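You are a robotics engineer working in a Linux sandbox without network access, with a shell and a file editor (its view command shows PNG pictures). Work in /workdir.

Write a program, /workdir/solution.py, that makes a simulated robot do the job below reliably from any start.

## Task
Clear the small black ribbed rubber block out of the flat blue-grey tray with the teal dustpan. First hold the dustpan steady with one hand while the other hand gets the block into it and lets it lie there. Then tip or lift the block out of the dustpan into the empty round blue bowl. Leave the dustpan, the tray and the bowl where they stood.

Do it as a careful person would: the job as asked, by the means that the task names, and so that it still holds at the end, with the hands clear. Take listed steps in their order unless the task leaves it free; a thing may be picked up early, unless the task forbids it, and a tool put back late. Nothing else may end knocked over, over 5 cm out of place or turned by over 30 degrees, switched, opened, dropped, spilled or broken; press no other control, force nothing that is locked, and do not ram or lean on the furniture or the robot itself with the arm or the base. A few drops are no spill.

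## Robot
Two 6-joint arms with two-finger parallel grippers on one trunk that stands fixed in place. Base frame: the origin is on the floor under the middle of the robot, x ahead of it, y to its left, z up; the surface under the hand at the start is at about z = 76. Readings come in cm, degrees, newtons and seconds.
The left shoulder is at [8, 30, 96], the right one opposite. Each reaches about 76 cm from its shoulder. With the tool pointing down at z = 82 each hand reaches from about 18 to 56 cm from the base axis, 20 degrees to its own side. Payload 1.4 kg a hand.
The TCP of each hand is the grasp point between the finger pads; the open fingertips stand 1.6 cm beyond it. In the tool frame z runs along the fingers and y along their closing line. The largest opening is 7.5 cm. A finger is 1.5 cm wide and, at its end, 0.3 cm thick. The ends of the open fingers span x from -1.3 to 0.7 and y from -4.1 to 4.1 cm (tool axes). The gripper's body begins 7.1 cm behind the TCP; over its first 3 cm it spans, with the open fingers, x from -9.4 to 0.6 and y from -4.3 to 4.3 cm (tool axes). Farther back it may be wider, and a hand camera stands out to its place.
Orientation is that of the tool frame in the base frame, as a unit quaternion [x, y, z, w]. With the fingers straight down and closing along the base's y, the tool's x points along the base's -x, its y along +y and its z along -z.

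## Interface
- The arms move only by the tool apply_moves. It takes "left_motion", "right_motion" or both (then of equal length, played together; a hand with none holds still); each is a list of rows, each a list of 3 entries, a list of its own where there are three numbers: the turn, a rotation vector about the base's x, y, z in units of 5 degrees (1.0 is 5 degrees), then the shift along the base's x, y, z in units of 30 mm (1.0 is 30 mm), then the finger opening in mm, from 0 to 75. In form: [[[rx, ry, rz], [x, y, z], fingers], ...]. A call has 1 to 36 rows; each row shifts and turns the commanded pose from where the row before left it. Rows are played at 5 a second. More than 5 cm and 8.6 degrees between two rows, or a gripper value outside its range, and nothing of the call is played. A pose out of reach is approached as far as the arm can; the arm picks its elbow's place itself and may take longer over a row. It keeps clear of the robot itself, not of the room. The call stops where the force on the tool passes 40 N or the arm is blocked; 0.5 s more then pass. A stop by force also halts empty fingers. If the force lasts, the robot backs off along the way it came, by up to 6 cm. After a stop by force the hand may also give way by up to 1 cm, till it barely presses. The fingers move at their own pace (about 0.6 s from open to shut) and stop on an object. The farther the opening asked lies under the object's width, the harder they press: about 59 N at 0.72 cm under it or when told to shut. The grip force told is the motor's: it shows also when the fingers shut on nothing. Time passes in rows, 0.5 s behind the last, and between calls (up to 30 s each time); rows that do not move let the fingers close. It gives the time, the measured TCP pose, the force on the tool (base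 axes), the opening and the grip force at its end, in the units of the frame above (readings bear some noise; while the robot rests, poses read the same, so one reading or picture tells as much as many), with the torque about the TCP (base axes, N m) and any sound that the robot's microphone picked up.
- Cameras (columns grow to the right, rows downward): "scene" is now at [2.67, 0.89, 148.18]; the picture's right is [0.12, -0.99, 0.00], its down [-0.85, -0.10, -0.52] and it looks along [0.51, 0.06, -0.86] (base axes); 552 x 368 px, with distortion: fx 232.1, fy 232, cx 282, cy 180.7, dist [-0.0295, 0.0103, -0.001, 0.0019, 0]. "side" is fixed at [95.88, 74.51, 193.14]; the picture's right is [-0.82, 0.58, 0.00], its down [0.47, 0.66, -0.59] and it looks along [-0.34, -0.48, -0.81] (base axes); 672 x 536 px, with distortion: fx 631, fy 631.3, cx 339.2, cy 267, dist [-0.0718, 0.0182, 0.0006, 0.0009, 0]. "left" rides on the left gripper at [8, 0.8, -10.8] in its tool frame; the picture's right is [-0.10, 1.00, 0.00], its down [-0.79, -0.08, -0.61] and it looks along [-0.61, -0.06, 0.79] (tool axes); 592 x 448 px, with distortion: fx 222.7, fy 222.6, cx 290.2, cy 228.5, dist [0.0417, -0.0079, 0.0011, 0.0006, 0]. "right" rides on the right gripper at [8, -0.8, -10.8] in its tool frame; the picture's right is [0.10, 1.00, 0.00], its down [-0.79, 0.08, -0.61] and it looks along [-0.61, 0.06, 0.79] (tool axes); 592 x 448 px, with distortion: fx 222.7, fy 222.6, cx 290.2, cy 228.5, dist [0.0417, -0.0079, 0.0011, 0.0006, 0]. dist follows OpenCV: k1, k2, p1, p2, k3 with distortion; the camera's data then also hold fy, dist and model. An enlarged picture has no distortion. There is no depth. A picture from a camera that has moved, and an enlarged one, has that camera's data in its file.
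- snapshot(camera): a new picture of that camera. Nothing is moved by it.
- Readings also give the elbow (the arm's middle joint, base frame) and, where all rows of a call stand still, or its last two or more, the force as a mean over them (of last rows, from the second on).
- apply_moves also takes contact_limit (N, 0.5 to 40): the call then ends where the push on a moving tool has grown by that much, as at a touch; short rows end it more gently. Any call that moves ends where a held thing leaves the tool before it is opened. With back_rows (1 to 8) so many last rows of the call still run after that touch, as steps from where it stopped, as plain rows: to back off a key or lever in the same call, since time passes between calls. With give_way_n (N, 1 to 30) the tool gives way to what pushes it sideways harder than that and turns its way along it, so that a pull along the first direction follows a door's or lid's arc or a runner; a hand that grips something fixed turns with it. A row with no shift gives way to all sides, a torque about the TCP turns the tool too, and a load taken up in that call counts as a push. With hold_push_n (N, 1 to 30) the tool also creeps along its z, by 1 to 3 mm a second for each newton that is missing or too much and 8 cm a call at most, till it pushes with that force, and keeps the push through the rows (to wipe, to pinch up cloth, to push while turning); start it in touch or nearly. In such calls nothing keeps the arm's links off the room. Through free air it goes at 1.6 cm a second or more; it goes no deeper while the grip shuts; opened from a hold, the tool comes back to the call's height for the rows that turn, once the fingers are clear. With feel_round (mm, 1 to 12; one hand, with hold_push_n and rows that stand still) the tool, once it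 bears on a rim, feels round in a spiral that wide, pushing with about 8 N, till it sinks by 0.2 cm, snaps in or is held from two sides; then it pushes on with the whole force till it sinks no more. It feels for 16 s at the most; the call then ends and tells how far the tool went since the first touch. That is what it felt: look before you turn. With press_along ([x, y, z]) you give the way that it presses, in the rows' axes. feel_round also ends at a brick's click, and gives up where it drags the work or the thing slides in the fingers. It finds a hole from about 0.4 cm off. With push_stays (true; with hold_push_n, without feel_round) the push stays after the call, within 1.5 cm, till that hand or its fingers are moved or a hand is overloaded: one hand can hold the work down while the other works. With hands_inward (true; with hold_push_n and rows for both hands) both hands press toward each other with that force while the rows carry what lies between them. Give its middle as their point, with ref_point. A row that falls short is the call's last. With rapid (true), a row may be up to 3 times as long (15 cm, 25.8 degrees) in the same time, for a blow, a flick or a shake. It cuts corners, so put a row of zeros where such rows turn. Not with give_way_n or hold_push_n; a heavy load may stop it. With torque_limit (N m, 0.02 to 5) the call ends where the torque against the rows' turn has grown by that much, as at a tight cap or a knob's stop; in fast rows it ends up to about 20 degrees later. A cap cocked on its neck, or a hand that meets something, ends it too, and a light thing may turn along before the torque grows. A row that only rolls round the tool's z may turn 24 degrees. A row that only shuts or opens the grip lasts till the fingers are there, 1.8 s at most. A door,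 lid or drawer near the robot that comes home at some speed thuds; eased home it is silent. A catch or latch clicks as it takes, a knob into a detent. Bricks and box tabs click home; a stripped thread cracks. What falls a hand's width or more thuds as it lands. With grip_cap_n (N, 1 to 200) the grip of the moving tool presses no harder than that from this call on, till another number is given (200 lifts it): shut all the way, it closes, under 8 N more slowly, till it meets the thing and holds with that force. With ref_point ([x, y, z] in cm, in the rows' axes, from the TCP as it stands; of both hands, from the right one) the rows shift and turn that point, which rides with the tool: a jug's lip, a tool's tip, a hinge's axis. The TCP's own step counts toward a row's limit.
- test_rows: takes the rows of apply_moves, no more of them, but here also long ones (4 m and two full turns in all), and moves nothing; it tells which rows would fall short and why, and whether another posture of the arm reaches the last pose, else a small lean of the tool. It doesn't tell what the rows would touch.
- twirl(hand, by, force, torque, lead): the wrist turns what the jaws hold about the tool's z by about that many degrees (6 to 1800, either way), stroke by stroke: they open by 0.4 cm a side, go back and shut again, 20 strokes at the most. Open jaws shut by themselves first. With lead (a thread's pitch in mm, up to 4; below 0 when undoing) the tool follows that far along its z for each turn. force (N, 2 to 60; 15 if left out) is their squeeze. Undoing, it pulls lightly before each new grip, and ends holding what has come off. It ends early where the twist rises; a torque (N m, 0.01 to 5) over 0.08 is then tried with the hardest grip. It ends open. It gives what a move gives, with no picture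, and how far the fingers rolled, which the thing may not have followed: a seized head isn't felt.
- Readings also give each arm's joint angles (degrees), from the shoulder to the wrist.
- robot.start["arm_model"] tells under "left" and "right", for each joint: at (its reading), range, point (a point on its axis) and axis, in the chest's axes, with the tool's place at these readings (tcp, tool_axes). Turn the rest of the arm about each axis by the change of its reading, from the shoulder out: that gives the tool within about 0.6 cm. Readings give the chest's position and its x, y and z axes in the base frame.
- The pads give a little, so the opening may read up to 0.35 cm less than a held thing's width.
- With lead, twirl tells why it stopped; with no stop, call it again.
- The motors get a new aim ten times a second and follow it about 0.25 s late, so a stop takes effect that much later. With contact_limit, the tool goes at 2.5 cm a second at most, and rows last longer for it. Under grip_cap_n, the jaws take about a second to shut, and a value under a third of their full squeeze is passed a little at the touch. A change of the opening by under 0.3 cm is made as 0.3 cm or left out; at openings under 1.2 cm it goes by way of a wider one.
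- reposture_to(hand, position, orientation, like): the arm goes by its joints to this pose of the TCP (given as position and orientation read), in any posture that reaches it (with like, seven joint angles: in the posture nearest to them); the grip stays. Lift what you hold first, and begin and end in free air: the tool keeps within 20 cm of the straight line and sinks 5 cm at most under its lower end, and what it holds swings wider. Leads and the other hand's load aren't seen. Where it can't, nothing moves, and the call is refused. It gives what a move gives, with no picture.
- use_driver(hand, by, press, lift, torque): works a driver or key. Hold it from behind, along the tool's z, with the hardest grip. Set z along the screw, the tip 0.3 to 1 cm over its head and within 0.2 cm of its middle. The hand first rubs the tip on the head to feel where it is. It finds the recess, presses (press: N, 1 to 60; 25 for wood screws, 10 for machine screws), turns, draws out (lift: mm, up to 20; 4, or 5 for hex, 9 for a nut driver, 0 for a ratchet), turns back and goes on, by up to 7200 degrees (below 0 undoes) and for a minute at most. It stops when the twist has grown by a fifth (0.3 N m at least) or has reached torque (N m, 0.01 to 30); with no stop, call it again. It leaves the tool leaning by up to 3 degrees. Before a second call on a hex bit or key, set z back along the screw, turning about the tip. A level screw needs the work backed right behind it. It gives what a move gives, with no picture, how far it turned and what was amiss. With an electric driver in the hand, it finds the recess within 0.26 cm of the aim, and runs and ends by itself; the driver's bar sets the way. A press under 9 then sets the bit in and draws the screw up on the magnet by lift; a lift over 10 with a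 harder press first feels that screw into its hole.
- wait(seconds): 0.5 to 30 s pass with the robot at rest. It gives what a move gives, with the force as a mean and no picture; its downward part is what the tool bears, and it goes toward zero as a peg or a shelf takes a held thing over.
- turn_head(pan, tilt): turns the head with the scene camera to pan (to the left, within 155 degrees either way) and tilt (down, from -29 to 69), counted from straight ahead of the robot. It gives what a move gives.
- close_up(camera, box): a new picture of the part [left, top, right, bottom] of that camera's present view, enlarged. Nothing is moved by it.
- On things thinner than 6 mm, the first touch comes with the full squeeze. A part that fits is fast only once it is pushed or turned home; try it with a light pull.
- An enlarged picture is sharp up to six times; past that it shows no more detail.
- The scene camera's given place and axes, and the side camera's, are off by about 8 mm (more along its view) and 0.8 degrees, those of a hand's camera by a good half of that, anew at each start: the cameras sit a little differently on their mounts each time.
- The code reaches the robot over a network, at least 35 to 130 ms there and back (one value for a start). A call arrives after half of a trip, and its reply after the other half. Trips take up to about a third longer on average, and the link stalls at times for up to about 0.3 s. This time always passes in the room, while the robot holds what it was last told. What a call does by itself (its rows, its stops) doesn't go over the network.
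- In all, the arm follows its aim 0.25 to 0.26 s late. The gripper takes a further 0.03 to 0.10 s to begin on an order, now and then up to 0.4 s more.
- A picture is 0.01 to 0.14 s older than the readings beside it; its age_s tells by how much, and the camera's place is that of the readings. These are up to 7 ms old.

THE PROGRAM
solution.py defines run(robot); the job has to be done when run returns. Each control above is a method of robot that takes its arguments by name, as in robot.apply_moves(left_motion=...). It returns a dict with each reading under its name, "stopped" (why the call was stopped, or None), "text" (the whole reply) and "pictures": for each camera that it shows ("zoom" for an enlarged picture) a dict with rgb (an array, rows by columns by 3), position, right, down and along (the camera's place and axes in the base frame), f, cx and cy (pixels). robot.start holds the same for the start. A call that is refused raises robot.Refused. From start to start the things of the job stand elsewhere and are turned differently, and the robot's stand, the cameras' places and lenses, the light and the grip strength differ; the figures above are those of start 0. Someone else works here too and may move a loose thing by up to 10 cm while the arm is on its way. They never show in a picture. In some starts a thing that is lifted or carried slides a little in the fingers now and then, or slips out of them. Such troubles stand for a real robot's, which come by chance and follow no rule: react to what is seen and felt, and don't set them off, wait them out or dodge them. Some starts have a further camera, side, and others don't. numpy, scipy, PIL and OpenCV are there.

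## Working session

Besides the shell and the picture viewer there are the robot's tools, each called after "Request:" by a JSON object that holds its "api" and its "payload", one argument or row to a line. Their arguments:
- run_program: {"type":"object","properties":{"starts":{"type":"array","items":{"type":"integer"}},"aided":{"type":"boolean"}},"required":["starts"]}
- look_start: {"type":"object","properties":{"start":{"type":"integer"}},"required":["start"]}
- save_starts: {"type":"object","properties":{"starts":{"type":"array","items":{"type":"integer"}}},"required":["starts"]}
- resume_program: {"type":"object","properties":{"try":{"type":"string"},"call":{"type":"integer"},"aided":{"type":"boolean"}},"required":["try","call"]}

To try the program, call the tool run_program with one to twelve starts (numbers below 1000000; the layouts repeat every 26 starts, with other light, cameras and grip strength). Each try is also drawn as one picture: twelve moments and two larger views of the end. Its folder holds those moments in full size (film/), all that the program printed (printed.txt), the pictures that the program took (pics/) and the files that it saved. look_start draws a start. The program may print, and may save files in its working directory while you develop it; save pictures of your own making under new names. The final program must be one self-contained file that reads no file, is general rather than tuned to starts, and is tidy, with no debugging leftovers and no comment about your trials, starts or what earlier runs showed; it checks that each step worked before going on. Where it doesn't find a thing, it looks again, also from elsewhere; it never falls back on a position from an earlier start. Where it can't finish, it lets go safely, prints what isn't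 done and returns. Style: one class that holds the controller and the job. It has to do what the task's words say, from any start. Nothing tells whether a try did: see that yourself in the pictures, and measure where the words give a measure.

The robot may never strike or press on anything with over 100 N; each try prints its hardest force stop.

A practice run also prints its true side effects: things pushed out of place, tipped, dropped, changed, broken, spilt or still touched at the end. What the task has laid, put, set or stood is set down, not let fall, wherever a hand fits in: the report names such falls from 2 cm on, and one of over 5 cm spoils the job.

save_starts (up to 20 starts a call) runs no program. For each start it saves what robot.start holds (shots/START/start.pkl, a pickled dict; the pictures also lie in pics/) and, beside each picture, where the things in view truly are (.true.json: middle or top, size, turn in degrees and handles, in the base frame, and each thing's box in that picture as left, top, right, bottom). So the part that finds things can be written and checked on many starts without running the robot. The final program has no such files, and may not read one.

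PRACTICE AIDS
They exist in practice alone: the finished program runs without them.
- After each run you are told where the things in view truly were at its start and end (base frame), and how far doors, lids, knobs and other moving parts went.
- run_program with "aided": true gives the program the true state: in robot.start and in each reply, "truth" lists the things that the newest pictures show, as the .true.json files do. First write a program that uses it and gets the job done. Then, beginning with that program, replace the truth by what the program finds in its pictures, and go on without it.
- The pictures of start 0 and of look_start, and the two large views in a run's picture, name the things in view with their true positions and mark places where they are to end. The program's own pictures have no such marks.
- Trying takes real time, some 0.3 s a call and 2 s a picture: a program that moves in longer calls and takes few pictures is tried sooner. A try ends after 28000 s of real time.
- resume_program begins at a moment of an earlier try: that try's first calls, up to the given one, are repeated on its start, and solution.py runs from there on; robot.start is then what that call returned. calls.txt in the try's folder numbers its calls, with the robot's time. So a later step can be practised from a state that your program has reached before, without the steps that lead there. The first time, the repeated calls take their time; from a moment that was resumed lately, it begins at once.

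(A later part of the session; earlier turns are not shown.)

```bash
cd /workdir; sed -n 340,700p dev/main.py
```

```text
            extra = np.where(reached, cost + (np.maximum(14 - room, 0) / 3.5) ** 2, np.inf)
            grip = self.clearest(self.holder, grips, PAN_OPENING, obstacles, extra, fingers_may_touch=True)
            if grip:
                return grip
        return None

    def possible_pulls(self, pan):
        """Shifts of the dustpan, aside and toward the robot, that keep it on the bench and off the tray and the bowl."""
        lip = np.linspace([PAN_LIP, -PAN_HALF_WIDTH, 0], [PAN_LIP, PAN_HALF_WIDTH, 0], 25)
        outline = placed(pan, np.vstack([self.edges["pan"], lip]))
        others = [placed(self.things[name], self.edges[name]) for name in ("tray", "bowl")]
        bench_front = min(points[points[:, 2] < TABLE + 2.5, 0].min() for points in others)
        longest = max(placed(pan, PAN_FLOOR_MIDDLE)[0] - 7.0 - bench_front, 0.0)
        pulls = grid(np.linspace(0, -longest, min(int(longest / 3) + 1, 4)), [-3.0, 0.0, 2.0, 4.0, 6.0], [0.0])
        ways = np.linspace(0, pulls, 5)[:, :, None]
        free = np.ones(len(pulls), bool)
        for points in others:
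            gaps = cKDTree(points).query(outline + ways)[0].min(axis=-1)
            free &= gaps.min(axis=0) > np.minimum(gaps[0], 3.5) - 0.3
        return pulls[free]

    def plan_pan(self):
        """How to hold the dustpan, how far to draw it near, and where the block is to lie for both hands."""
        pan, options = self.things["pan"], []
        for pull in self.possible_pulls(pan):
            hold = self.plan_hold(pan, pull)
            if hold is None:
                continue
            moved = shifted(pan, pull)
            scenes = (self.obstacles(self.picker, {"pan": moved}, shifted(hold.pose, pull)),
                      self.obstacles(self.holder, {"pan": moved}, self.parking(self.picker)))
            effort = 0.5 * hold.cost + (1.2 + 0.08 * np.linalg.norm(pull) if pull.any() else 0.0)
            for spot in grid([3.0, 4.5, 6.0], [-5.0, -2.5, 0.0, 2.5, 5.0], [BLOCK_MIDDLE[2]]):
                grips = [self.reachable_grips(hand, [placed(moved, spot) + stray], np.arange(0, 360, 20),
                                              PITCHES[1::2], ROLLS[::2])
                         for hand, stray in ((self.picker, 0.0), (self.holder, [2.0, -SIDE[self.holder], 0.0]))]
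                for yaw in range(0, 180, 20):
                    lays, takes = (Grip(*(column[g.yaw % 180 == yaw] for column in g)) for g in grips)
                    takes = takes._replace(cost=takes.cost + self.taking_cost(takes))
                    if len(lays.cost) and len(takes.cost):
                        bound = effort + lays.cost.min() + takes.cost.min()
                        options.append((bound, effort, lays, takes, scenes, (hold, pull, spot, yaw)))
        best_cost, best = np.inf, None
        for bound, effort, lays, takes, scenes, plan in sorted(options, key=lambda option: option[0]):
            if bound >= best_cost:
                break
            spare = best_cost - effort
            lay = self.clearest(self.picker, lays, RELEASE_OPENING, scenes[0], limit=spare - takes.cost.min())
            take = lay and self.clearest(self.holder, takes, BLOCK_OPENING, scenes[1], limit=spare - lay.cost)
            if take:
                best_cost, best = effort + lay.cost + take.cost, plan
        if best is None:
            raise Unfinished("the dustpan stands where the hands can't both work on it")
        return best

    @staticmethod
    def taking_cost(grips):
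        """A lean across the block keeps one open finger off the floor, so it costs more at taking than at laying."""
        return (grips.roll / 14) ** 2

    def plan_lay(self, hand, target, pitch, roll=0.0, twist=0.0):
        """The best way to lay the block, taken at these angles, at one of the target's points and yaws; or None."""
        points = placed(self.things[target.name], target.points)
        grips = self.reachable_grips(hand, points, target.yaws, pitch + np.arange(-10, 11, 5), ROLLS, target.hover)
        obstacles = self.obstacles(hand)
        half = euler("Z", grips.yaw)[..., 0] * BLOCK_SIZE[0] / 2
        ends = [grips.point + end - back * grips.pose[:, :3, 2] for end in (half, -half) for back in (5.0, 9.0)]
        room = obstacles.query(ends, distance_upper_bound=3.2)[0].min(axis=0)
        extra = (((grips.pitch - pitch) / 12) ** 2 + ((grips.roll - roll) / 30) ** 2 + ((grips.twist - twist) / 150) ** 2
                 + (np.linalg.norm(grips.point - points[0], axis=1) / 4) ** 2 + np.maximum(3.2 - room, 0) ** 2)
        return self.clearest(hand, grips, RELEASE_OPENING, obstacles, extra)

    def plan_take(self, hand, target):
        """The grip on the block, and the opening for it, that serves best for laying it at the target."""
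        block = self.things["block"]
        lays = [self.plan_lay(hand, target, pitch) for pitch in PITCHES[1::2]]
        cost, twist = np.transpose([(lay.cost, lay.twist) if lay else (50.0, 0.0) for lay in lays])
        grips = self.reachable_grips(hand, placed(block, BLOCK_MIDDLE + grid([0, -1.2, 1.2], [0], [0])),
                                     yaw_of(block) + np.array([0, 180]))
        extra = (np.interp(grips.pitch, PITCHES[1::2], cost)
                 + ((np.interp(grips.pitch, PITCHES[1::2], twist) - grips.twist) / 150) ** 2
                 + self.taking_cost(grips) + np.linalg.norm(grips.point[:, :2] - block[:2, 3], axis=1))
        obstacles = self.obstacles(hand)
        options = []
        for opening, cost in ((BLOCK_OPENING, 0.0), (RELEASE_OPENING + 0.2, 1.5)):
            grip = self.clearest(hand, grips, opening, obstacles, extra + cost)
            if grip:
                options.append((grip, opening))
        if not options:
            raise Unfinished("the block lies where the hand can't take it")
        return min(options, key=lambda option: option[0].cost)

    @staticmethod
    def parking(hand):
        return frame([28.0, 40.0 * SIDE[hand], TABLE + 20], DOWN)

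    # ------------------------------------------------------------------ motion

    def pose(self, hand):
        return frame(self.state[f"{hand}_position"], Rotation.from_quat(self.state[f"{hand}_orientation"]).as_matrix())

    def width(self, hand):
        return self.state[f"{hand}_width"]

    def play(self, hand, path, **options):
        """Lead a hand's aim through these poses, one row each; tell whether it went all the way."""
        path = np.concatenate([[self.aim[hand]], path])
        turns = Rotation.from_matrix(path[1:, :3, :3] @ np.swapaxes(path[:-1, :3, :3], 1, 2)).as_rotvec(degrees=True)
        rows = [[(turn / 5).tolist(), (shift / 3).tolist(), float(np.clip(10 * self.opening[hand], 0, 75))]
                for turn, shift in zip(turns, np.diff(path[:, :3, 3], axis=0))]
        for first in range(0, len(rows), 36):
            reply = self.robot.apply_moves(**{f"{hand}_motion": rows[first:first + 36]}, **options)
            self.state.update(reply)
            if reply["stopped"] or "out of reach" in reply["text"]:
                self.aim[hand] = self.pose(hand)
                return False
        self.aim[hand] = path[-1]
        return True

    def glide(self, hand, goal, step=2.0):
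        """Lead the aim straight to a pose."""
        start = self.aim[hand]
        shift = goal[:3, 3] - start[:3, 3]
        turn = Rotation.from_matrix(goal[:3, :3] @ start[:3, :3].T).as_rotvec(degrees=True)
        count = int(max(np.linalg.norm(shift) / step, np.linalg.norm(turn) / 5)) + 1
        share = np.arange(1, count + 1)[:, None] / count
        rotations = Rotation.from_rotvec(share * turn, degrees=True).as_matrix() @ start[:3, :3]
        return self.play(hand, frame(start[:3, 3] + share * shift, rotations))

    def steer(self, hand, goal, step=2.0, tries=3):
        """Bring the tool itself, which trails its aim, straight to a pose."""
        for attempt in range(tries):
            error = goal[:3, 3] - self.pose(hand)[:3, 3]
            if attempt and np.linalg.norm(error) < 0.3:
                break
            if not self.glide(hand, frame(self.aim[hand][:3, 3] + error, goal[:3, :3]), step):
                return False
        return True

    def travel(self, hand, goal):
        """Go to a pose by way of the joints, arching over whatever stands in the way."""
        obstacles = self.obstacles(hand)
        start, end = self.joints(hand, np.array([self.aim[hand], goal]))[0]
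        share = np.linspace(0, 1, 41)[:, None]
        arch = np.minimum(1, 1.6 * np.sin(np.pi * share)) * [0, 1, 1, -1, 0, 0]

        def lack_of_room(lift):
            poses = self.tool_at(hand, start + share * (end - start) + lift * arch)
            room = self.clearance(hand, poses, self.opening[hand], obstacles)
            room = np.minimum(room, obstacles.query(placed(poses, GRIP_POINT))[0] - 2.0)
            return (np.maximum(3.5 - room, 0) ** 2).sum() + 0.2 * lift

        joints = start + share * (end - start) + min((0, 2, 4, 7, 10, 14), key=lack_of_room) * arch
        poses = self.tool_at(hand, joints)
        turns = Rotation.from_matrix(poses[1:, :3, :3] @ np.swapaxes(poses[:-1, :3, :3], 1, 2)).magnitude()
        rows = np.maximum(np.linalg.norm(np.diff(poses[:, :3, 3], axis=0), axis=1) / 2.6, np.degrees(turns) / 6.5)
        rows = np.r_[0, np.cumsum(rows + 1e-6)]
        marks = np.linspace(0, rows[-1], int(rows[-1]) + 2)[1:]
        joints = np.stack([np.interp(marks, rows, column) for column in joints.T], axis=1)
        return self.play(hand, np.concatenate([self.tool_at(hand, joints[:-1]), [goal]]))

    def touch_down(self, hand, goal):
        """Lower the tool, square to its closing line, until it rests lightly on the floor under the block at the goal."""
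        across = goal[:3, 1]
        up = ([0, 0, 1] - across[2] * across) / (1 - across[2] ** 2)
        floor = placed(goal, GRIP_POINT)[2] - BLOCK_SIZE[2] / 2
        lowest = placed(goal, np.vstack(self.hand_parts(self.width(hand))))[:, 2].min()
        goal = shifted(goal, max(floor - lowest, 0.0) * up)
        if not self.steer(hand, shifted(goal, 2.5 * up), tries=1):
            return False
        stalls = 0
        for _ in range(14):
            before = self.pose(hand)[:3, 3]
            error = goal[:3, 3] + (before[2] - goal[2, 3]) * up - before
            sideways = np.clip(0.7 * error, -0.6, 0.6) * (not stalls and np.linalg.norm(error) > 0.3)
            if not self.glide(hand, shifted(self.aim[hand], sideways - 0.6 * up)):
                return False
            height = self.pose(hand)[2, 3]
            lag = height - self.aim[hand][2, 3]
            stalls = stalls + 1 if before[2] - height < 0.2 else 0
            if stalls >= 2 and lag > 1.6:
                sinking = abs(across[2]) * max(self.width(hand) - BLOCK_SIZE[1], 0) / 2     # as leaning fingers close
                self.glide(hand, shifted(self.aim[hand], (lag - 0.9 - sinking) * up))
                return height < goal[2, 3] + 2.5
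        return False

    def fingers(self, hand, opening, **options):
        self.opening[hand] = opening
        self.play(hand, [self.aim[hand]] * 3, **options)
        return self.width(hand)

    def withdraw(self, hand, distance=HOVER):
        """Lift off the floor, then draw back along the fingers."""
        pose = self.pose(hand)
        return self.play(hand, np.concatenate([shifted(pose, grid([0], [0], [0.3, 1.2])),
                                               [backed(shifted(pose, [0, 0, 1.0]), d)
                                                for d in np.linspace(0, distance - 0.5, int(distance / 2) + 1)[1:]]]))

    def park(self, hand):
        for _ in range(2):
            if apart(self.aim[hand], self.parking(hand)) < 1.0 or self.travel(hand, self.parking(hand)):
                return
        raise Unfinished(f"the {hand} arm is blocked")

    # ------------------------------------------------------------------ sight

    @staticmethod
    def project(view, points):
        """Pixels and depths of points."""
        local = (points - view["position"]) @ np.array([view["right"], view["down"], view["along"]]).T
        depth = local[..., 2]
        return local[..., :2] / np.maximum(depth, 0.1)[..., None] * view["f"] + [view["cx"], view["cy"]], depth

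    @staticmethod
    def ground(view, pixels, height):
        """Where the rays through pixels meet a level plane."""
        u, v = np.moveaxis((np.asarray(pixels, float) - [view["cx"], view["cy"]]) / view["f"], -1, 0)
        rays = u[..., None] * view["right"] + v[..., None] * view["down"] + view["along"]
        return view["position"] + rays * ((height - view["position"][2]) / np.minimum(rays[..., 2:], -1e-3))

    def draw(self, view, parts, pose, scale=1.0):
        """The silhouette of convex parts at a pose."""
        canvas = np.zeros([int(n * scale) for n in view["rgb"].shape[:2]], np.uint8)
        for part in parts:
            pixels, depth = self.project(view, placed(pose, part))
            pixels = (pixels[depth > 1.0] + 0.5) * scale - 0.5
            if len(pixels) > 2:
                cv2.fillConvexPoly(canvas, cv2.convexHull(np.int32(pixels * 16)), 1, cv2.LINE_8, 4)
        return canvas.astype(np.float32)

    @staticmethod
    def colours(rgb):
        """The logs of green over red, of blue over green, and of green."""
        red, green, blue = cv2.split(np.log(cv2.GaussianBlur(rgb.astype(np.float32), (0, 0), 1.0) + 4))
        return green - red, blue - green, green

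    def table_colour(self, view):
        """The bench top's colour in a camera, against which all other colours are judged."""
        pixels, depth = self.project(view, grid(np.linspace(42, 78, 40), np.linspace(-50, 50, 80), [TABLE]))
        seen = (depth > 1) & np.all((pixels >= 0) & (pixels < view["rgb"].shape[1::-1]), axis=1)
        u, v = pixels[seen].astype(int).T
        samples = np.stack([channel[v, u] for channel in self.colours(view["rgb"])], axis=1)
        samples = samples[samples[:, 2] > np.percentile(samples[:, 2], 90) - 0.6]
        coolness = samples[:, 0] + samples[:, 1]
        return np.median(samples[coolness < np.percentile(coolness, 10) + 0.2, :2], axis=0)

    def look(self, camera):
        """A new picture, ready for finding things: of the bench for the head, else the hand's whole view."""
        if camera in SIDE:
            return self.prepare(camera, self.robot.snapshot(camera=camera)["pictures"][camera])
        if self.scene_box is None:
            self.robot.turn_head(pan=0, tilt=55)
            picture = self.robot.snapshot(camera=camera)["pictures"][camera]
            pixels = self.project(picture, grid([34, 86], [-54, 54], [TABLE]))[0]
            self.scene_box = np.clip([pixels.min(axis=0), pixels.max(axis=0)], 0, picture["rgb"].shape[1::-1])
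        box = [int(edge) for edge in self.scene_box.ravel()]
        return self.prepare(camera, self.robot.close_up(camera=camera, box=box)["pictures"]["zoom"])

    def mounting_error(self, hand, view, light):
        """How far aside a hand's camera sits, going by the open fingers' inner edges in all its pictures so far."""
        pose, edges = self.pose(hand), self.finger_edges[hand]
        if self.width(hand) > 3.0:
            for edge, side in zip(edges, (-1, 1)):
                aside = (side * self.width(hand) / 2 - CAMERA_OFFSETS)[:, None, None] * [0, 1, 0]
                pixels = self.project(view, placed(pose, np.linspace([-0.8, 0, 1.6], [-2.0, 0, -0.6], 12) + aside))[0]
                edge += side * np.gradient(cv2.remap(light, pixels.astype(np.float32), None, cv2.INTER_LINEAR).mean(axis=1))
        return pose[:3, 1] * CAMERA_OFFSETS[edges.argmax(axis=1)].mean() * edges.any()

    def prepare(self, camera, picture):
        """Undo a picture's distortion, and add what the robot leaves open in it and each thing's colour mask."""
        view = dict(picture, camera=camera)
        if "dist" in picture:
            lens, plain = (np.array([[view["f"], 0, view["cx"]], [0, fy, view["cy"]], [0, 0, 1]])
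                           for fy in (view["fy"], view["f"]))
            maps = cv2.initUndistortRectifyMap(lens, np.array(view["dist"]), None, plain,
                                               view["rgb"].shape[1::-1], cv2.CV_32FC1)
            view["rgb"] = cv2.remap(view["rgb"], *maps, cv2.INTER_LINEAR, borderMode=cv2.BORDER_REPLICATE)
        cyan, blue, light = self.colours(view["rgb"])
        if camera in SIDE:
            view["position"] = view["position"] + self.mounting_error(camera, view, light)
        hidden = np.zeros(light.shape, np.float32)
        for hand in SIDE:
            hidden += self.draw(view, self.hand_parts(self.width(hand)), self.pose(hand))
            if hand != camera:
                middles, radii = self.body(hand, self.pose(hand), self.width(hand))
                for pixel, depth, radius in zip(*self.project(view, middles), radii):
                    if 0 < radius < depth:
                        cv2.circle(hidden, np.int32(pixel).tolist(), int(view["f"] * (radius + 1) / depth), 1, -1)
        view["open"] = cv2.dilate(hidden, cv2.getStructuringElement(cv2.MORPH_ELLIPSE, (17, 17))) == 0

        cyan, blue = cyan - self.table_colours[camera][0], blue - self.table_colours[camera][1]
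        kernel = np.ones((int(view["f"] * 5.0 / max(view["position"][2] - TABLE, 14)) | 1,) * 2, np.uint8)
        dark = cv2.morphologyEx(light, cv2.MORPH_BLACKHAT, kernel)
        dull = cv2.morphologyEx(np.clip(cyan, 0.15, 0.55), cv2.MORPH_BLACKHAT, kernel)
        view["black"] = dark + 1.6 * dull
        view["tinted"] = (cyan > 0.14) & (cyan - blue > -0.02)
        neutral = (cyan < 0.36) & (blue > 0.07) & (blue < 0.3)
        view["masks"] = {"pan": [(cyan > 0.27) & (cyan - blue > 0.24) & (blue > -0.08)],
                         "bowl": [(cyan > 0.25) & (cyan - blue < 0.24) & (blue > 0.22)],
                         "tray": [(cyan + blue > 0.27) & (cyan > 0.07) & (cyan < 0.27) & (dark < 0.9)],
                         "block": [(view["black"] > level) & neutral for level in (0.4, 0.55, 0.75, 1.0)]}
        return view

    def fit(self, view, name, starts, mask):
        """The pose at which a thing's silhouette covers its colour best, and how well (0 to 1).

        In a hand's camera it is also fitted in height and lean: that takes up the
        difference between the hand's true pose and its reading.
        """
        parts = self.silhouettes[name]
        mask = mask & view["open"]
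        free = view["camera"] in SIDE
        pivot = self.pose(view["camera"])[:3, 3] if free else np.zeros(3)

        def shrunk(scale):
            return [cv2.resize(image.astype(np.float32), [int(n * scale) for n in mask.shape[::-1]],
                               interpolation=cv2.INTER_AREA) for image in (mask, view["open"])]

        def moved(change):
            lean = euler("XY", *change[3:5])
            return frame(pivot - lean @ pivot, lean) @ frame(start[:3, 3] + change[:3], euler("Z", change[5]) @ start[:3, :3])

        def misfit(change):
            return cv2.GaussianBlur(self.draw(view, parts, moved(change), scale) * visible - seen, (0, 0), blur).ravel()

        seen, visible = shrunk(0.5)
        start = min(starts, key=lambda pose: np.abs(self.draw(view, parts, pose, 0.5) * visible - seen).sum())
        size = np.sqrt(mask.sum() + 1)
        used = [0, 1] + ([2, 3, 4] if free else []) + ([] if name == "bowl" else [5])
        steps = np.diag([0.25, 0.25, 0.25, 1.0, 1.0, 1.2])[used]
        spread = np.array([30, 30, 0.5, 2.5, 2.5, 90])[used]
        change = np.zeros(6)
        for scale, blur, stride in ((0.5, size / 30, 2.5), (1.0, 1.5, 0.8)):
            seen, visible = shrunk(scale)
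            prior = (scale * max(size / 20, 2) / spread) ** 2
            for _ in range(8):
                slopes = np.array([(misfit(change + step) - misfit(change - step)) / (2 * step.sum())
                                   for step in stride * steps], float)
                update = np.linalg.solve(slopes @ slopes.T + np.diag(prior), slopes @ misfit(change) + prior * change[used])
                change[used] -= update
                if np.all(np.abs(update) < 0.15 * stride * steps.sum(axis=1)):
                    break
        drawn = (self.draw(view, parts, moved(change)) > 0) & view["open"]
        near = cv2.dilate(drawn.astype(np.uint8), np.ones((int(size / 3) + 3,) * 2, np.uint8)) > 0
        return moved(change), (drawn & mask).sum() / max((drawn | mask & near).sum(), 1)

    def patches(self, view, name):
        """The patches of a thing's colour that have about its size: a first guess at its pose, and the mask."""
        height = TABLE + (BOWL_HEIGHTS[-1] if name == "bowl" else 1.4)
        for mask in view["masks"][name]:
            mask = (mask & view["open"]).astype(np.uint8)
            for operation in (cv2.MORPH_CLOSE, cv2.MORPH_OPEN):
                mask = cv2.morphologyEx(mask, operation, np.ones((3, 3), np.uint8))
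            for contour in cv2.findContours(mask, cv2.RETR_EXTERNAL, cv2.CHAIN_APPROX_SIMPLE)[0]:
                outline = self.ground(view, contour[:, 0], height)[:, :2].astype(np.float32)
                (x, y), sides, angle = cv2.minAreaRect(outline)
                if name == "block":
                    cut_off = contour.min() == 0 or np.any(contour.max(axis=0) + 1 == mask.shape[::-1])
                    likely = 3.5 < max(sides) < 11 and 1.2 < min(sides) < 5.5 and not cut_off
                else:
                    likely = 170 < cv2.contourArea(outline) < 1100
```

```bash
cd /workdir; sed -n 700,1100p dev/main.py
```

```text
                    likely = 170 < cv2.contourArea(outline) < 1100
                if likely and 28 < x < 85 and abs(y) < 58:
                    patch = cv2.drawContours(np.zeros_like(mask), [contour], 0, 1, -1) > 0
                    yield standing(x, y, angle + 90 * (sides[1] > sides[0])), patch

    def outline_match(self, view, places):
        """For blocks at rows of x, y and yaw, how much of the outline the picture shows as a sharp edge (0 to 1)."""
        middle = np.c_[places[:, :2], np.full(len(places), TABLE + BLOCK_MIDDLE[2])]
        ray = middle - view["position"]
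        distance = np.linalg.norm(ray, axis=1, keepdims=True)
        along = euler("Z", places[:, 2])[..., 0]
        across = np.cross(along, ray / distance)
        slant = np.linalg.norm(across, axis=1, keepdims=True)
        length = BLOCK_SIZE[0] / 2 + 0.45 * np.sqrt(1 - slant ** 2) / slant
        margin = np.maximum(2.0 * distance / view["f"], 0.2)
        outline = np.vstack([grid(np.linspace(-0.8, 0.8, 11), [-1, 1]), grid([-1, 1], np.linspace(-0.5, 0.5, 5))])
        black, seen = [], 1.0
        for out in (-margin, margin):
            axes = np.stack([along * (length + out / slant), across / slant * (BLOCK_SIZE[1] / 2 + out)], axis=1)
            pixels = self.project(view, middle[:, None] + outline @ axes)[0].astype(np.float32)
            black.append(cv2.remap(view["black"], pixels, None, cv2.INTER_LINEAR))
            seen = seen * cv2.remap(view["open"].astype(np.uint8), pixels, None, cv2.INTER_NEAREST)
        return (np.tanh((black[0] - black[1]) / 0.4) * seen).mean(axis=1)

    def fit_block(self, view, guess):
        """The block's pose near a guess, going by its outline, which tells it from its shadow; and how well it fits."""
        place = np.r_[guess[:2, 3], yaw_of(guess)]
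        for step in (0.3, 0.08):
            places = place + grid(*[np.arange(-5, 6)] * 3) * [step, step, 18 * step]
            match = self.outline_match(view, places)
            place = places[np.argmax(match)]
        return standing(*place), match.max()

    def find(self, view, name, near=None):
        """Search a picture for a patch of a thing's colour and shape, if need be near a pose; its pose, or None."""
        turns = {"pan": range(0, 360, 15), "tray": range(0, 180, 15), "bowl": [0]}
        best_score, best = -np.inf, None
        for guess, patch in self.patches(view, name):
            if near is not None and apart(guess, near) > 12:
                continue
            if name == "block":
                pose, quality = self.fit_block(view, guess)
                if near is None and not self.resting_place(pose):
                    quality -= 0.25     # out on the bench, it has to be beyond doubt
            else:
                starts = [standing(*guess[:2, 3], yaw_of(guess) + turn) for turn in turns[name]]
                pose, quality = self.fit(view, name, starts, patch)
            score = quality
            if near is not None:
                score -= 0.015 * apart(pose, near) + 0.003 * abs(turn_between(near, pose, 180))
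            if quality > GOOD_FIT[name] and score > best_score:
                best_score, best = score, pose
        return best

    def refit(self, view, name, expected):
        """The pose of the dustpan, the bowl or the tray near where it is expected; or None."""
        starts = [shifted(expected, shift) for shift in grid(*[np.arange(-9, 10, 3)] * 2, [0])]
        mask, = view["masks"][name]
        if name != "tray":
            view = dict(view, open=view["open"] & (mask | ~view["tinted"]))     # leaves out glare and shade
        pose, quality = self.fit(view, name, starts, mask)
        return pose if quality > GOOD_FIT[name] else None

    def refind(self, hand, name, expected):
        """A thing in a hand's camera, near where it is expected and turned as little as its shape allows; or None.

        The block is too small to show its height, so that is taken from what it lies in.
        """
        view = self.look(hand)
        if name != "block":
            return self.refit(view, name, expected)
        place, height = self.resting_place(expected), expected[2, 3]
        seen = place and self.refit(view, place, shifted(self.things[place], [0, 0, height - TABLE]))
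        if seen is not None:
            height = (seen @ np.linalg.inv(self.things[place]) @ standing(*expected[:2, 3]))[2, 3]
        rise = np.array([0, 0, np.clip(height - TABLE, -1.8, 1.8)])
        pose = self.find(dict(view, position=view["position"] - rise), name, expected)
        if pose is None:
            return None
        return shifted(standing(*pose[:2, 3], yaw_of(expected) + turn_between(expected, pose, 180)), rise)

    def unmoved(self, names):
        """Whether things stand where they stood, as far as the head camera sees them past the arms."""
        view = self.look("scene")
        seen = {name: self.refit(view, name, self.things[name]) for name in names}
        return all(pose is None or apart(pose, self.things[name]) < 2.5 for name, pose in seen.items())

    def resting_place(self, block):
        """The name of the thing that the block lies in, or None."""
        inside = {"bowl": lambda x, y: np.hypot(x, y) < BOWL_RADII[1],
                  "pan": lambda x, y: PAN_BACK < x < PAN_RUBBER - 1.5 and abs(y) < PAN_HALF_WIDTH,
                  "tray": lambda x, y: abs(x) < TRAY_SIZE[0] / 2 - 1 and abs(y) < TRAY_SIZE[1] / 2 - 1}
        for name, holds in inside.items():
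            if name in self.things and holds(*(np.linalg.inv(self.things[name]) @ block)[:2, 3]):
                return name
        return None

    def views(self, hand):
        """Pictures of the bench: from the head, and then from a hand that is led over it."""
        for _ in range(2):
            yield self.look("scene")
        for y in (25.0, 5.0, -8.0):
            lookout = frame([42.0, y * SIDE[hand], TABLE + 22], euler("Z", (y - 30) * SIDE[hand]) @ DOWN)
            if self.clearance(hand, lookout, self.opening[hand], self.obstacles(hand)) > 4 and self.travel(hand, lookout):
                yield self.look(hand)

    def survey(self, hand, names):
        """Take a hand out of the head camera's view and find things; look from elsewhere for those that it misses."""
        self.park(hand)
        missing = list(names)
        for view in self.views(hand):
            for name in list(missing):
                pose = self.find(view, name)
                if pose is not None:
                    self.things[name] = standing(*pose[:2, 3], yaw_of(pose))
                    missing.remove(name)
            if not missing:
                break
        self.park(hand)
        if missing:
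            raise Unfinished("can't find the " + " or the ".join(missing))

    # ------------------------------------------------------------------ handling

    def approach(self, hand, name, pose, heights):
        """Come down toward a tool pose on or in a thing, and correct it by the hand's camera at each height.

        Gives the corrected pose; or None if the way is blocked or the thing may have been moved. A thing that
        the hand sees twice at the same place has not: then it is the hand's reading that is off.
        """
        planned, expected = pose, self.things[name]
        self.tried[hand].append(placed(pose, HAND_CAMERA))
        for height in heights:
            hover = backed(pose, height)
            if not (self.travel(hand, hover) if height == heights[0] else self.steer(hand, hover, tries=1)):
                return None
            seen = self.refind(hand, name, expected)
            if seen is None:
                return None
            earlier, self.sightings[hand, name] = self.sightings.get((hand, name)), seen
            if not alike(seen, expected, 7.0 if earlier is not None and alike(seen, earlier, 2.0) else 3.0):
                return None
            pose, expected = seen @ np.linalg.inv(expected) @ pose, seen
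        self.errors[hand] = (pose - planned)[:3, 3]
        return pose

    def holds(self, hand, name):
        """Whether the fingers are shut on that thing, going by their opening."""
        return self.gripped[hand] == name and GRIP_WIDTHS[name][0] < self.width(hand) < GRIP_WIDTHS[name][1]

    def grip(self, hand, name, squeeze):
        self.fingers(hand, 0.0, grip_cap_n=squeeze)
        self.gripped[hand] = name

    def release(self, hand, opening, distance=HOVER):
        self.fingers(hand, opening)
        self.gripped[hand] = None
        self.withdraw(hand, distance)

    def grip_pan(self, hold):
        """Take hold of the dustpan; tell whether its handle or wall is then between the fingers."""
        hand = self.holder
        self.opening[hand] = PAN_OPENING
        pose = self.approach(hand, "pan", hold.pose, (HOVER, 4.5))
        if pose is None:
            return False
        if self.steer(hand, pose, step=1.5):
            self.pan_grip = np.linalg.inv(self.things["pan"]) @ hold.pose
            self.grip(hand, "handle" if abs(self.pan_grip[1, 3]) < PAN_HALF_WIDTH / 2 else "wall", PAN_SQUEEZE)
        expected = self.sightings[hand, "pan"]
        seen = self.refind(hand, "pan", expected)
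        if not self.holds_pan() or seen is not None and not alike(seen, expected, 3.0):
            self.release(hand, PAN_OPENING)
        return self.holds_pan()

    def holds_pan(self):
        return self.holds(self.holder, "handle") or self.holds(self.holder, "wall")

    def slide_pan(self, shift, turn=0.0):
        """Slide the held dustpan over the bench, turning it about its middle; tell whether it is then held there."""
        if not self.unmoved(["bowl", "tray"]):
            return False
        hand, pan, before = self.holder, self.things["pan"], self.pose(self.holder)
        if self.pan_home is None:
            self.pan_home = pan
        if shift.any():
            goal = frame(pan[:3, 3] + shift, euler("Z", turn) @ pan[:3, :3]) @ np.linalg.inv(pan) @ before
            self.steer(hand, goal, step=0.8)
            for name in ["pan"] + ["block"] * (self.resting_place(self.things["block"]) == "pan"):
                pose = self.pose(hand) @ np.linalg.inv(before) @ self.things[name]
                self.things[name] = standing(*pose[:2, 3], yaw_of(pose))
        return self.holds_pan()

    def take_block(self, hand, target):
        """Try to pick the block up so that it can be laid at the target."""
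        grip, self.opening[hand] = self.plan_take(hand, target)
        hover = BOWL_HOVER if self.resting_place(self.things["block"]) == "bowl" else HOVER
        pose = self.approach(hand, "block", grip.pose, (hover, 5.0))
        if pose is not None:
            if self.touch_down(hand, pose):
                self.grip(hand, "block", BLOCK_SQUEEZE)
                self.block_grip = grip._replace(pose=pose)
            self.withdraw(hand, hover)

    def lay_block(self, hand, target):
        """Carry the held block to the target and set it down; tell whether the hand's camera then sees it lie there."""
        lay = self.plan_lay(hand, target, self.block_grip.pitch, self.block_grip.roll, self.block_grip.twist)
        if lay is None:
            raise Unfinished("there is no room to lay the block down")
        pose = self.approach(hand, target.name, lay.pose, (target.hover, target.hover - 3.0))
        if pose is None or not self.holds(hand, "block"):
            return False

        def in_order():
            return self.holds(hand, "block") and (self.holds_pan() or self.unmoved([target.name]))

        if not (self.steer(hand, backed(pose, 5.0), tries=1) and in_order() and self.touch_down(hand, pose) and in_order()):
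            self.withdraw(hand, target.hover)
            return False
        self.release(hand, RELEASE_OPENING, target.hover)
        expected = standing(*placed(pose, GRIP_POINT)[:2], lay.yaw)
        seen = self.refind(hand, "block", expected)
        return seen is not None and apart(seen, expected) < 5.0

    def move_block(self, hand, target, surroundings):
        """Lay the block into the target, taking it up anew whenever it is missed or lost."""
        for _ in range(6):
            if not self.holds(hand, "block"):
                self.take_block(hand, target)
            carried = self.holds(hand, "block")
            if carried and self.lay_block(hand, target):
                return
            if self.holds(hand, "block"):
                self.survey(hand, surroundings)
                continue
            self.gripped[hand] = None
            self.survey(hand, surroundings + ["block"])
            if carried and self.resting_place(self.things["block"]) == target.name:
                return
        raise Unfinished("the block was missed or lost too often")

    def let_go(self):
        """Set down what the hands hold, and take them out of the way."""
        for hand in sorted(SIDE, key=lambda hand: hand == self.holder):
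            if self.holds(hand, "block"):
                self.travel(hand, backed(self.block_grip.pose, HOVER))
                self.touch_down(hand, self.block_grip.pose)
            if self.gripped[hand]:
                self.release(hand, BLOCK_OPENING)
            self.travel(hand, self.parking(hand))

    # ------------------------------------------------------------------ the job

    def block_into_pan(self):
        """One hand holds the dustpan, drawn near if need be, while the other lays the block into it."""
        self.survey(self.holder, ["pan", "bowl", "tray", "block"])
        if (self.things["bowl"] - self.things["tray"])[1, 3] * SIDE[self.holder] < 0:
            self.holder, self.picker = self.picker, self.holder
        for _ in range(5):
            hold, pull, spot, yaw = self.plan_pan()
            held = False
            if self.grip_pan(hold):
                if self.slide_pan(pull):
                    points = spot + grid([0, -1.5], [0, 1.5 * SIDE[self.holder]], [0])
                    yaws = yaw + np.array([0, -10, 10, 180, 170, 190])
                    self.move_block(self.picker, Target("pan", points, yaws, HOVER), ["tray"])
                    self.park(self.picker)
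                    held = self.holds_pan()
                self.release(self.holder, PAN_OPENING)
            self.survey(self.holder, ["pan", "bowl", "tray", "block"])
            if held and self.resting_place(self.things["block"]) == "pan":
                return
        raise Unfinished("the dustpan couldn't be held while the block was laid into it")

    def block_into_bowl(self):
        """The hand on the bowl's side lifts the block out of the dustpan and sets it down in the bowl."""
        points = np.vstack([[0, 0, 0], ring(1.7, 0, 6), ring(3.2, 0, 10)]) + BLOCK_MIDDLE + [0, 0, 0.2]
        self.move_block(self.holder, Target("bowl", points, np.arange(0, 360, 15), BOWL_HOVER), ["pan", "bowl"])

    def put_pan_back(self):
        """Slide the dustpan to where it stood, unless it stands there."""
        for attempt in range(7):
            self.survey(self.holder, ["pan", "bowl", "tray"])
            pan = self.things["pan"]
            shift, turn = (self.pan_home - pan)[:3, 3], turn_between(pan, self.pan_home)
            if np.linalg.norm(shift) < 1.8 + 0.3 * attempt and abs(turn) < 8:
                return
            for share in (1.0, 0.75, 0.5, 0.25):
                hold = self.plan_hold(pan, share * shift)
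                if hold:
                    break
            if hold and self.grip_pan(hold):
                self.slide_pan(share * shift, share * turn)
                self.release(self.holder, PAN_OPENING)
        raise Unfinished("the dustpan couldn't be slid there")

    def attempt(self, step):
        """Carry out a step; where it can't be finished, let go and tell why."""
        try:
            step()
        except (Unfinished, self.robot.Refused) as reason:
            self.let_go()
            return str(reason)
        return None

    def run(self):
        for hand in SIDE:
            self.glide(hand, shifted(self.aim[hand], [0, 0, 6.0]))
            self.travel(hand, self.parking(hand))
        for _ in range(3):
            trouble = self.attempt(self.block_into_pan) or self.attempt(self.block_into_bowl)
            if not trouble:
                break
        else:
            print(f"Not done: the block is not in the bowl: {trouble}.")
        trouble = self.pan_home is not None and self.attempt(self.put_pan_back)
        if trouble:
            print(f"Not done: the dustpan is not back where it stood: {trouble}.")


def run(robot):
    DustpanJob(robot).run()
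```

```bash
cd /workdir; cp dev/main.py dev/main_v5.py; ls dev; cat dev/dbg.py; cat dev/fault.py; cat dev/t.py; cat dev/sum.sh dev/q.sh; ls runs | tail -30
```

```text
bb.py
bt.py
build.sh
crop.py
dbg.py
exp1.py
fails.sh
fault.py
lib.py
main.py
main_v1.py
main_v2.py
main_v3.py
main_v4.py
main_v5.py
mont.py
peek.py
q.sh
slips.py
sum.sh
t.py
tm.py
tt.py
vis.py
vp.py
vt.py


import pickle, time, functools
LOG=open('log.txt','w')
def log(*a): print(*a,file=LOG,flush=True)
def fmt(x):
    if isinstance(x,Grip) and np.ndim(x.cost)==0: return f'G(c{x.cost:.1f} {np.round(x.point,1).tolist()} y{x.yaw:.0f} p{x.pitch:.0f} r{x.roll:.0f})'
    if isinstance(x,np.ndarray) and x.shape==(4,4):
        e=Rotation.from_matrix(x[:3,:3]).as_euler('ZYX',degrees=True); return f'{np.round(x[:3,3],1).tolist()}@{np.round(e).astype(int).tolist()}'
    if isinstance(x,np.ndarray): return str(np.round(x,1).tolist()) if x.size<7 else '.'
    if isinstance(x,dict): return x.get('camera','{}')
    if isinstance(x,(tuple,list)): return '('+' '.join(map(fmt,x))+')' if len(x)<7 else '..'
    if isinstance(x,(float,np.floating)): return f'{x:.2f}'
    return '' if callable(x) else str(x)
class Spy:
    def __init__(s, robot): s.r=robot; s.start=robot.start; s.Refused=robot.Refused; s.n=0; s.truth={}; s.note(robot.start); s.state=dict(robot.start); s.job=None
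    def note(s,r):
        for t in r.get('truth') or []:
            n={'dustpan':'pan','rubber grip':'block','blue wash bowl':'bowl','grey tray':'tray'}.get(t['name'])
            if n and 'centre' in t:
                o=s.truth.get(n)
                if o and (np.abs(np.subtract(o['centre'],t['centre'])).max()>.25 or abs(o['yaw']-t['yaw'])>1.5 or abs(o['tilt']-t['tilt'])>1.5) or not o:
                    log('  TRUE',n,t['centre'],t['yaw'],t['tilt'],t['foot_top_z']); s.truth[n]=t
    def __getattr__(s,name):
        f=getattr(s.r,name)
        def g(**k):
            r=f(**k); s.n+=1
            if name=='apply_moves':
                s.state.update(r)
                for h in SIDE:
                    if h+'_motion' in k:
                        m=k[h+'_motion']; d=np.sum([x[1] for x in m],axis=0)*3
                        o={a:b for a,b in k.items() if 'motion' not in a}
                        log(f"    #{s.n} t{r['t']} {h[0]} n{len(m)} d{np.round(d,1).tolist()} {o or ''} -> {r[h+'_position']} off{np.round(r[h+'_position']-s.job.aim[h][:3,3]-d,1).tolist()} F{r[h+'_ft_force']} w{r[h+'_width']}/{r[h+'_grip_force']}",('STOP '+r['stopped']) if r['stopped'] else '',*[f'NOTE {a}={b}' for a,b in r.items() if not any(w in a for w in ('position','orientation','ft_','width','grip_force','joint','elbow','chest','head pan','truth','pictures','stopped','text','mean force')) and a!='t'])
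            s.note(r)
            if name!='apply_moves' and r.get('pictures'):
                log(f'    #{s.n} picture',k.get('camera'))
                pickle.dump(dict(call=name,args=k,pic=list(r['pictures'].values())[0],truth=dict(s.truth),things=dict(s.job.things),state={a:b for a,b in s.state.items() if a not in('pictures','text')},arm_model=s.start['arm_model']),open(f'shot_{s.n:03d}.pkl','wb'))
            return r
        return g
def traced(name):
    f=getattr(DustpanJob,name)
    @functools.wraps(f)
    def g(self,*a,**k):
        t=time.process_time(); r=f(self,*a,**k)
        if name=='survey': log('  things',{n:fmt(p) for n,p in self.things.items() if n in a[1]})
        log(f'{name}({" ".join(fmt(x) for x in a)}) = {fmt(r)} [{time.process_time()-t:.1f}s]'); return r
    return g
for _n in TRACE.split():
    if hasattr(DustpanJob,_n) and not isinstance(DustpanJob.__dict__[_n],staticmethod): setattr(DustpanJob,_n,traced(_n))
_run=run
def run(robot):
    spy=Spy(robot); init=DustpanJob.__init__
    def init2(self,r): spy.job=self; init(self,r)
    DustpanJob.__init__=init2
    _run(spy)

_fit=DustpanJob.fit
def fit2(self,view,name,starts,mask):
    r=_fit(self,view,name,starts,mask)
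    if name!='block' and len(starts)==49: log('      fit',name,fmt(r))
    return r
DustpanJob.fit=fit2
_lay=DustpanJob.plan_lay
def lay2(self,hand,*a):
    r=_lay(self,hand,*a)
    if self.holds(hand,'block'): log('plan_lay',fmt(r))
    return r
DustpanJob.plan_lay=lay2


_play=DustpanJob.play
def play2(self,hand,path,**o):
    if not hasattr(self,'fault'):
        rng=np.random.default_rng(int(abs(self.robot.start['pictures']['scene']['rgb'].astype(int).sum()))+SEED)
        self.fault=[rng.choice(['left','right']),rng.uniform(0.0,1.0)]; log('FAULT planned',self.fault)
    if self.fault and hand==self.fault[0] and self.holds(hand,'block') and len(path)>7:
        k=max(1,int(len(path)*self.fault[1])); self.fault=None
        _play(self,hand,path[:k]); self.opening[hand]=3.5; _play(self,hand,[self.aim[hand]]*3); self.opening[hand]=0.0; _play(self,hand,[self.aim[hand]]*3)
        self.aim[hand]=self.pose(hand); log('FAULT dropped'); return False
    return _play(self,hand,path,**o)
DustpanJob.play=play2
import sys,pickle,json,time; sys.path.insert(0,'dev')
from main import *
class R: pass
def mk(s):
    r=R(); r.start=pickle.load(open(f'shots/{s}/start.pkl','rb')); j=DustpanJob(r)
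    for t in json.load(open(f'shots/{s}/pics/000_scene.true.json'))['things']:
        n={'dustpan':'pan','rubber grip':'block','blue wash bowl':'bowl','grey tray':'tray'}.get(t['name'])
        if n and 'centre' in t: j.things[n]=standing(*t['centre'][:2],t['yaw']+(90 if n=='tray' else 0))
    j.holder,j.picker='left','right'
    for h in SIDE: put(j,h,j.parking(h))
    return j
def put(j,h,P): j.aim[h]=P; j.state[h+'_position']=P[:3,3]; j.state[h+'_orientation']=Rotation.from_matrix(P[:3,:3]).as_quat()
G=lambda x: None if x is None else f'(c{x.cost:.1f} {np.round(x.point[:2]).astype(int).tolist()} y{x.yaw:.0f} p{x.pitch:.0f} r{x.roll:.0f} t{x.twist:.0f})'
def whole(j):
    t0=time.time(); pan=j.things['pan']; hold,pull,spot,yaw=j.plan_pan(); t1=time.time()-t0
    j.things['pan']=shifted(pan,pull); put(j,'left',shifted(hold.pose,pull)); out=[]
    T1=Target("pan", spot + grid([0,-1.5],[0,1.5],[0]), yaw + np.array([0, -10, 10, 180, 170, 190]), HOVER)
    T2=Target("bowl", np.vstack([[0, 0, 0], ring(1.7, 0, 6), ring(3.2, 0, 10)]) + BLOCK_MIDDLE + [0, 0, 0.2], np.arange(0, 360, 15), BOWL_HOVER)
    for h,target in (('right',T1),('left',T2)):
        g,o=j.plan_take(h,target); put(j,h,backed(g.pose,8)); lay=j.plan_lay(h,target,g.pitch,g.roll,g.twist); put(j,h,j.parking(h)); put(j,"left",j.parking("left")); out+=[G(g),o,G(lay)]
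        j.things['block']=standing(*lay.point[:2],lay.yaw)
    print(G(hold),pull.round(1)[:2],spot[:2],yaw,*out,f'{t1:.1f}/{time.time()-t0:.1f}s')
if __name__=='__main__':
  for s in map(int,sys.argv[1:]): print(s,end=' '); whole(mk(s))
#!/bin/sh
# short view of a run's log
for d in "$@"; do echo "== $d"; grep -v "^    #.*-> \|picture\|^      fit\|^  TRUE\|^survey" $d/log.txt | sed 's/, 76.0\]//g; s/, 0, 0\]/]/g; s/ \[[0-9.]*s\]$//' | cut -c1-150; grep "STOP\|NOTE" $d/log.txt | cut -c1-260; cat $d/printed.txt; done
#!/bin/sh
# only what is unusual in runs
for d in "$@"; do echo "== $d"; grep "^plan_pan" $d/log.txt | cut -c1-110; grep "= False\|= None" $d/log.txt | grep -v "^survey" | sed 's/, 76.0\]/]/g; s/, 0, 0\]/]/g' | cut -c1-110 | uniq -c | head -12; grep "STOP\|NOTE" $d/log.txt | sed 's/ off\[.*\] F/ F/' | cut -c1-250 | head; cat $d/printed.txt; done
015_start7
015_start9
016_start17
017_start1
017_start15
017_start16
017_start17
017_start18
017_start19
017_start2
017_start20
017_start22
017_start23
018_start16
019_start15
019_start16
019_start17
019_start21
019_start24
019_start4
019_start7
019_start8
020_start0
020_start1
020_start11
020_start2
020_start3
020_start5
020_start6
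020_start9
```

```bash
cd /workdir; sh dev/sum.sh runs/020_start0 | sed -n 1,70p; grep -h "grip_cap_n': 200" runs/0{17,19,20}_*/log.txt | sed 's/.* w/w/' | sort | uniq -c | sort -k2 | awk '{printf "%s ", $2}'; cat dev/build.sh
```

```text
== runs/020_start0
FAULT planned [np.str_('right'), 0.51458523534299]
  things {'pan': '[50.9, -3.3@[-1]', 'bowl': '[56.2, 26.9@[96]', 'tray': '[53.2, -29.1@[180]', 'block': '[47.3, -25.0@[90]'}
plan_pan() = (G(c1.7 [38.9, -3.1, 80.8] y-1 p-30 r0) [0.0, 4.0, 0.0] [3.0, -2.5, 1.3] 20)
refind(left pan [50.9, -3.3@[-1]) = [53.0, -3.2@[-2, 0, 1]
refind(left pan [53.0, -3.2@[-2, 0, 1]) = [53.0, -2.9@[-2, 0, 1]
refind(left pan [53.0, -2.9@[-2, 0, 1]) = [52.9, -3.1, 76.1]@[-1, 0, 1]
grip_pan(G(c1.7 [38.9, -3.1, 80.8] y-1 p-30 r0)) = True
unmoved((bowl tray)) = True
slide_pan([0.0, 4.0, 0.0]) = True
plan_take(right (pan . [20, 10, 30, 200, 190, 210] 8.00)) = (G(c4.2 [47.3, -25.0, 77.3] y270 p-10 r0) 4.60)
refind(right block [47.3, -25.0@[90]) = [48.5, -25.7, 75.4]@[90]
refind(right block [48.5, -25.7, 75.4]@[90]) = [48.8, -26.1, 75.3]@[91]
touch_down(right [48.7, -25.7, 77.3]@[91, 10, 180]) = True
plan_lay G(c4.7 [54.0, -2.0, 77.3] y10 p-15 r24)
FAULT dropped
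lay_block(right (pan . [20, 10, 30, 200, 190, 210] 8.00)) = False
  things {'tray': '[53.4, -29.2@[-1]', 'block': '[48.3, -16.0@[1]'}
plan_take(right (pan . [20, 10, 30, 200, 190, 210] 8.00)) = (G(c7.6 [48.3, -16.0, 77.3] y1 p-20 r8) 4.60)
refind(right block [48.3, -16.0@[1]) = [49.0, -16.2@[2]
refind(right block [49.0, -16.2@[2]) = [49.4, -16.3@[1]
touch_down(right [48.8, -16.4, 77.9]@[179, 20, 171]) = True
plan_lay G(c5.3 [54.0, -2.0, 77.3] y20 p-20 r24)
refind(right pan [51.1, 0.6@[-2]) = None
lay_block(right (pan . [20, 10, 30, 200, 190, 210] 8.00)) = False
touch_down(right [48.8, -16.4, 77.9]@[179, 20, 171]) = True
  things {'pan': '[51.1, 0.5@[-2]', 'bowl': '[56.2, 26.9@[96]', 'tray': '[53.7, -28.8@[0]', 'block': '[47.8, -15.8@[0]'}
plan_pan() = (G(c4.4 [39.0, 0.9, 80.8] y-2 p-5 r8) [-6.9, 2.0, 0.0] [3.0, -5.0, 1.3] 0)
refind(left pan [51.1, 0.5@[-2]) = [52.8, 0.7, 75.9]@[-4, 1, 0]
refind(left pan [52.8, 0.7, 75.9]@[-4, 1, 0]) = [52.9, 0.9, 75.9]@[-3, 1, 1]
refind(left pan [52.9, 0.9, 75.9]@[-3, 1, 1]) = [52.8, 0.8, 76.2]@[-4, 1, 1]
grip_pan(G(c4.4 [39.0, 0.9, 80.8] y-2 p-5 r8)) = True
unmoved((bowl tray)) = True
slide_pan([-6.9, 2.0, 0.0]) = True
plan_take(right (pan . [0, -10, 10, 180, 170, 190] 8.00)) = (G(c4.6 [47.8, -15.8, 77.3] y0 p0 r0) 4.60)
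refind(right block [47.8, -15.8@[0]) = [49.5, -16.0@[0]
refind(right block [49.5, -16.0@[0]) = [49.8, -16.1@[1]
touch_down(right [49.5, -16.1, 78.1]@[-179, 0, 180]) = True
plan_lay G(c4.2 [47.0, -2.7, 77.3] y0 p0 r24)
refind(right pan [44.1, 2.4@[-1]) = [41.2, 8.9, 77.6]@[31, -3, 3]
lay_block(right (pan . [0, -10, 10, 180, 170, 190] 8.00)) = False
touch_down(right [49.5, -16.1, 78.1]@[-179, 0, 180]) = True
  things {'pan': '[44.1, 2.7@[-1]', 'bowl': '[56.2, 26.9@[96]', 'tray': '[53.8, -28.8@[1]', 'block': '[47.8, -16.0@[-178]'}
plan_pan() = (G(c3.7 [32.1, 3.0, 80.8] y-1 p-5 r12) [0.0, 0.0, 0.0] [4.5, -5.0, 1.3] 120)
refind(left pan [44.1, 2.7@[-1]) = [45.8, 3.0@[-3]
refind(left pan [45.8, 3.0@[-3]) = [45.9, 3.1, 75.9]@[-3, 0, 1]
refind(left pan [45.9, 3.1, 75.9]@[-3, 0, 1]) = [45.8, 3.1, 76.1]@[-3, 1, 1]
grip_pan(G(c3.7 [32.1, 3.0, 80.8] y-1 p-5 r12)) = True
unmoved((bowl tray)) = True
slide_pan([0.0, 0.0, 0.0]) = True
plan_take(right (pan . [120, 110, 130, 300, 290, 310] 8.00)) = (G(c13.0 [47.8, -16.0, 77.3] y2 p-35 r0) 4.60)
refind(right block [47.8, -16.0@[-178]) = [47.6, -16.4@[-178]
refind(right block [47.6, -16.4@[-178]) = [47.5, -16.5@[-178]
touch_down(right [46.8, -16.5, 77.8]@[-178, 35, -180]) = True
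plan_lay G(c9.2 [48.5, -2.4, 77.3] y110 p-40 r0)
refind(right pan [44.1, 2.7@[-1]) = [44.6, 2.8, 75.0]@[3, 5, -9]
lay_block(right (pan . [120, 110, 130, 300, 290, 310] 8.00)) = False
  things {'tray': '[51.4, -43.6@[87]'}
plan_lay G(c10.9 [48.6, -0.9, 77.3] y110 p-45 r0)
refind(right pan [44.1, 2.7@[-1]) = None
lay_block(right (pan . [120, 110, 130, 300, 290, 310] 8.00)) = False
  things {'tray': '[51.5, -43.6@[87]'}
plan_lay G(c13.0 [48.6, -0.9, 77.3] y110 p-45 r0)
refind(right pan [44.1, 2.7@[-1]) = None
lay_block(right (pan . [120, 110, 130, 300, 290, 310] 8.00)) = False
  things {'tray': '[51.5, -43.8@[87]'}
plan_lay G(c15.1 [48.6, -0.9, 77.3] y110 p-45 r0)
refind(right pan [44.1, 2.7@[-1]) = None
lay_block(right (pan . [120, 110, 130, 300, 290, 310] 8.00)) = False
  things {'tray': '[51.4, -43.8@[87]'}
w0.0/36.2 w0.0/36.5 w0.0/38.6 w0.0/40.8 w0.0/41.3 w0.0/44.7 w0.0/45.5 w0.0/45.8 w0.0/45.9 w0.0/46.1 w0.0/46.3 w1.34/58.2 w1.35/59.4 w1.35/59.7 w1.38/58.4 w1.79/53.4 w1.79/57.7 w1.79/59.7 w1.79/59.8 w1.8/51.7 w1.8/52.0 w1.8/52.7 w1.8/52.8 w1.8/53.2 w1.8/55.8 w1.8/56.1 w1.8/56.7 w1.8/58.6 w1.8/59.2 w1.81/53.1 w1.81/56.8 w1.81/57.2 w1.81/59.1 w1.82/49.7 w1.82/50.8 w1.82/50.9 w1.82/51.8 w1.82/52.4 w1.82/53.0 w1.82/53.4 w1.82/56.8 w1.82/58.0 w1.82/60.8 w1.83/51.8 w1.83/58.9 w1.83/60.2 w1.83/60.4 w1.84/48.5 w1.84/49.4 w1.84/51.0 w1.84/51.9 w1.84/52.6 w1.85/52.7 w1.85/58.4 w1.85/59.0 w1.86/50.0 w1.86/51.7 w1.86/52.8 w1.86/58.7 w1.87/51.8 w1.9/50.5 w1.9/51.9 w1.9/53.6 w1.91/57.2 w1.93/58.3 w1.94/52.8 w1.98/49.6 w1.99/59.9 w2.21/59.0 w2.23/59.4 w2.26/58.7 #!/bin/sh
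cd /workdir; (cat dev/main.py; echo; echo 'TRACE="plan_pan plan_take refind touch_down grip_pan slide_pan lay_block survey unmoved"'; cat dev/dbg.py) > solution.py
```

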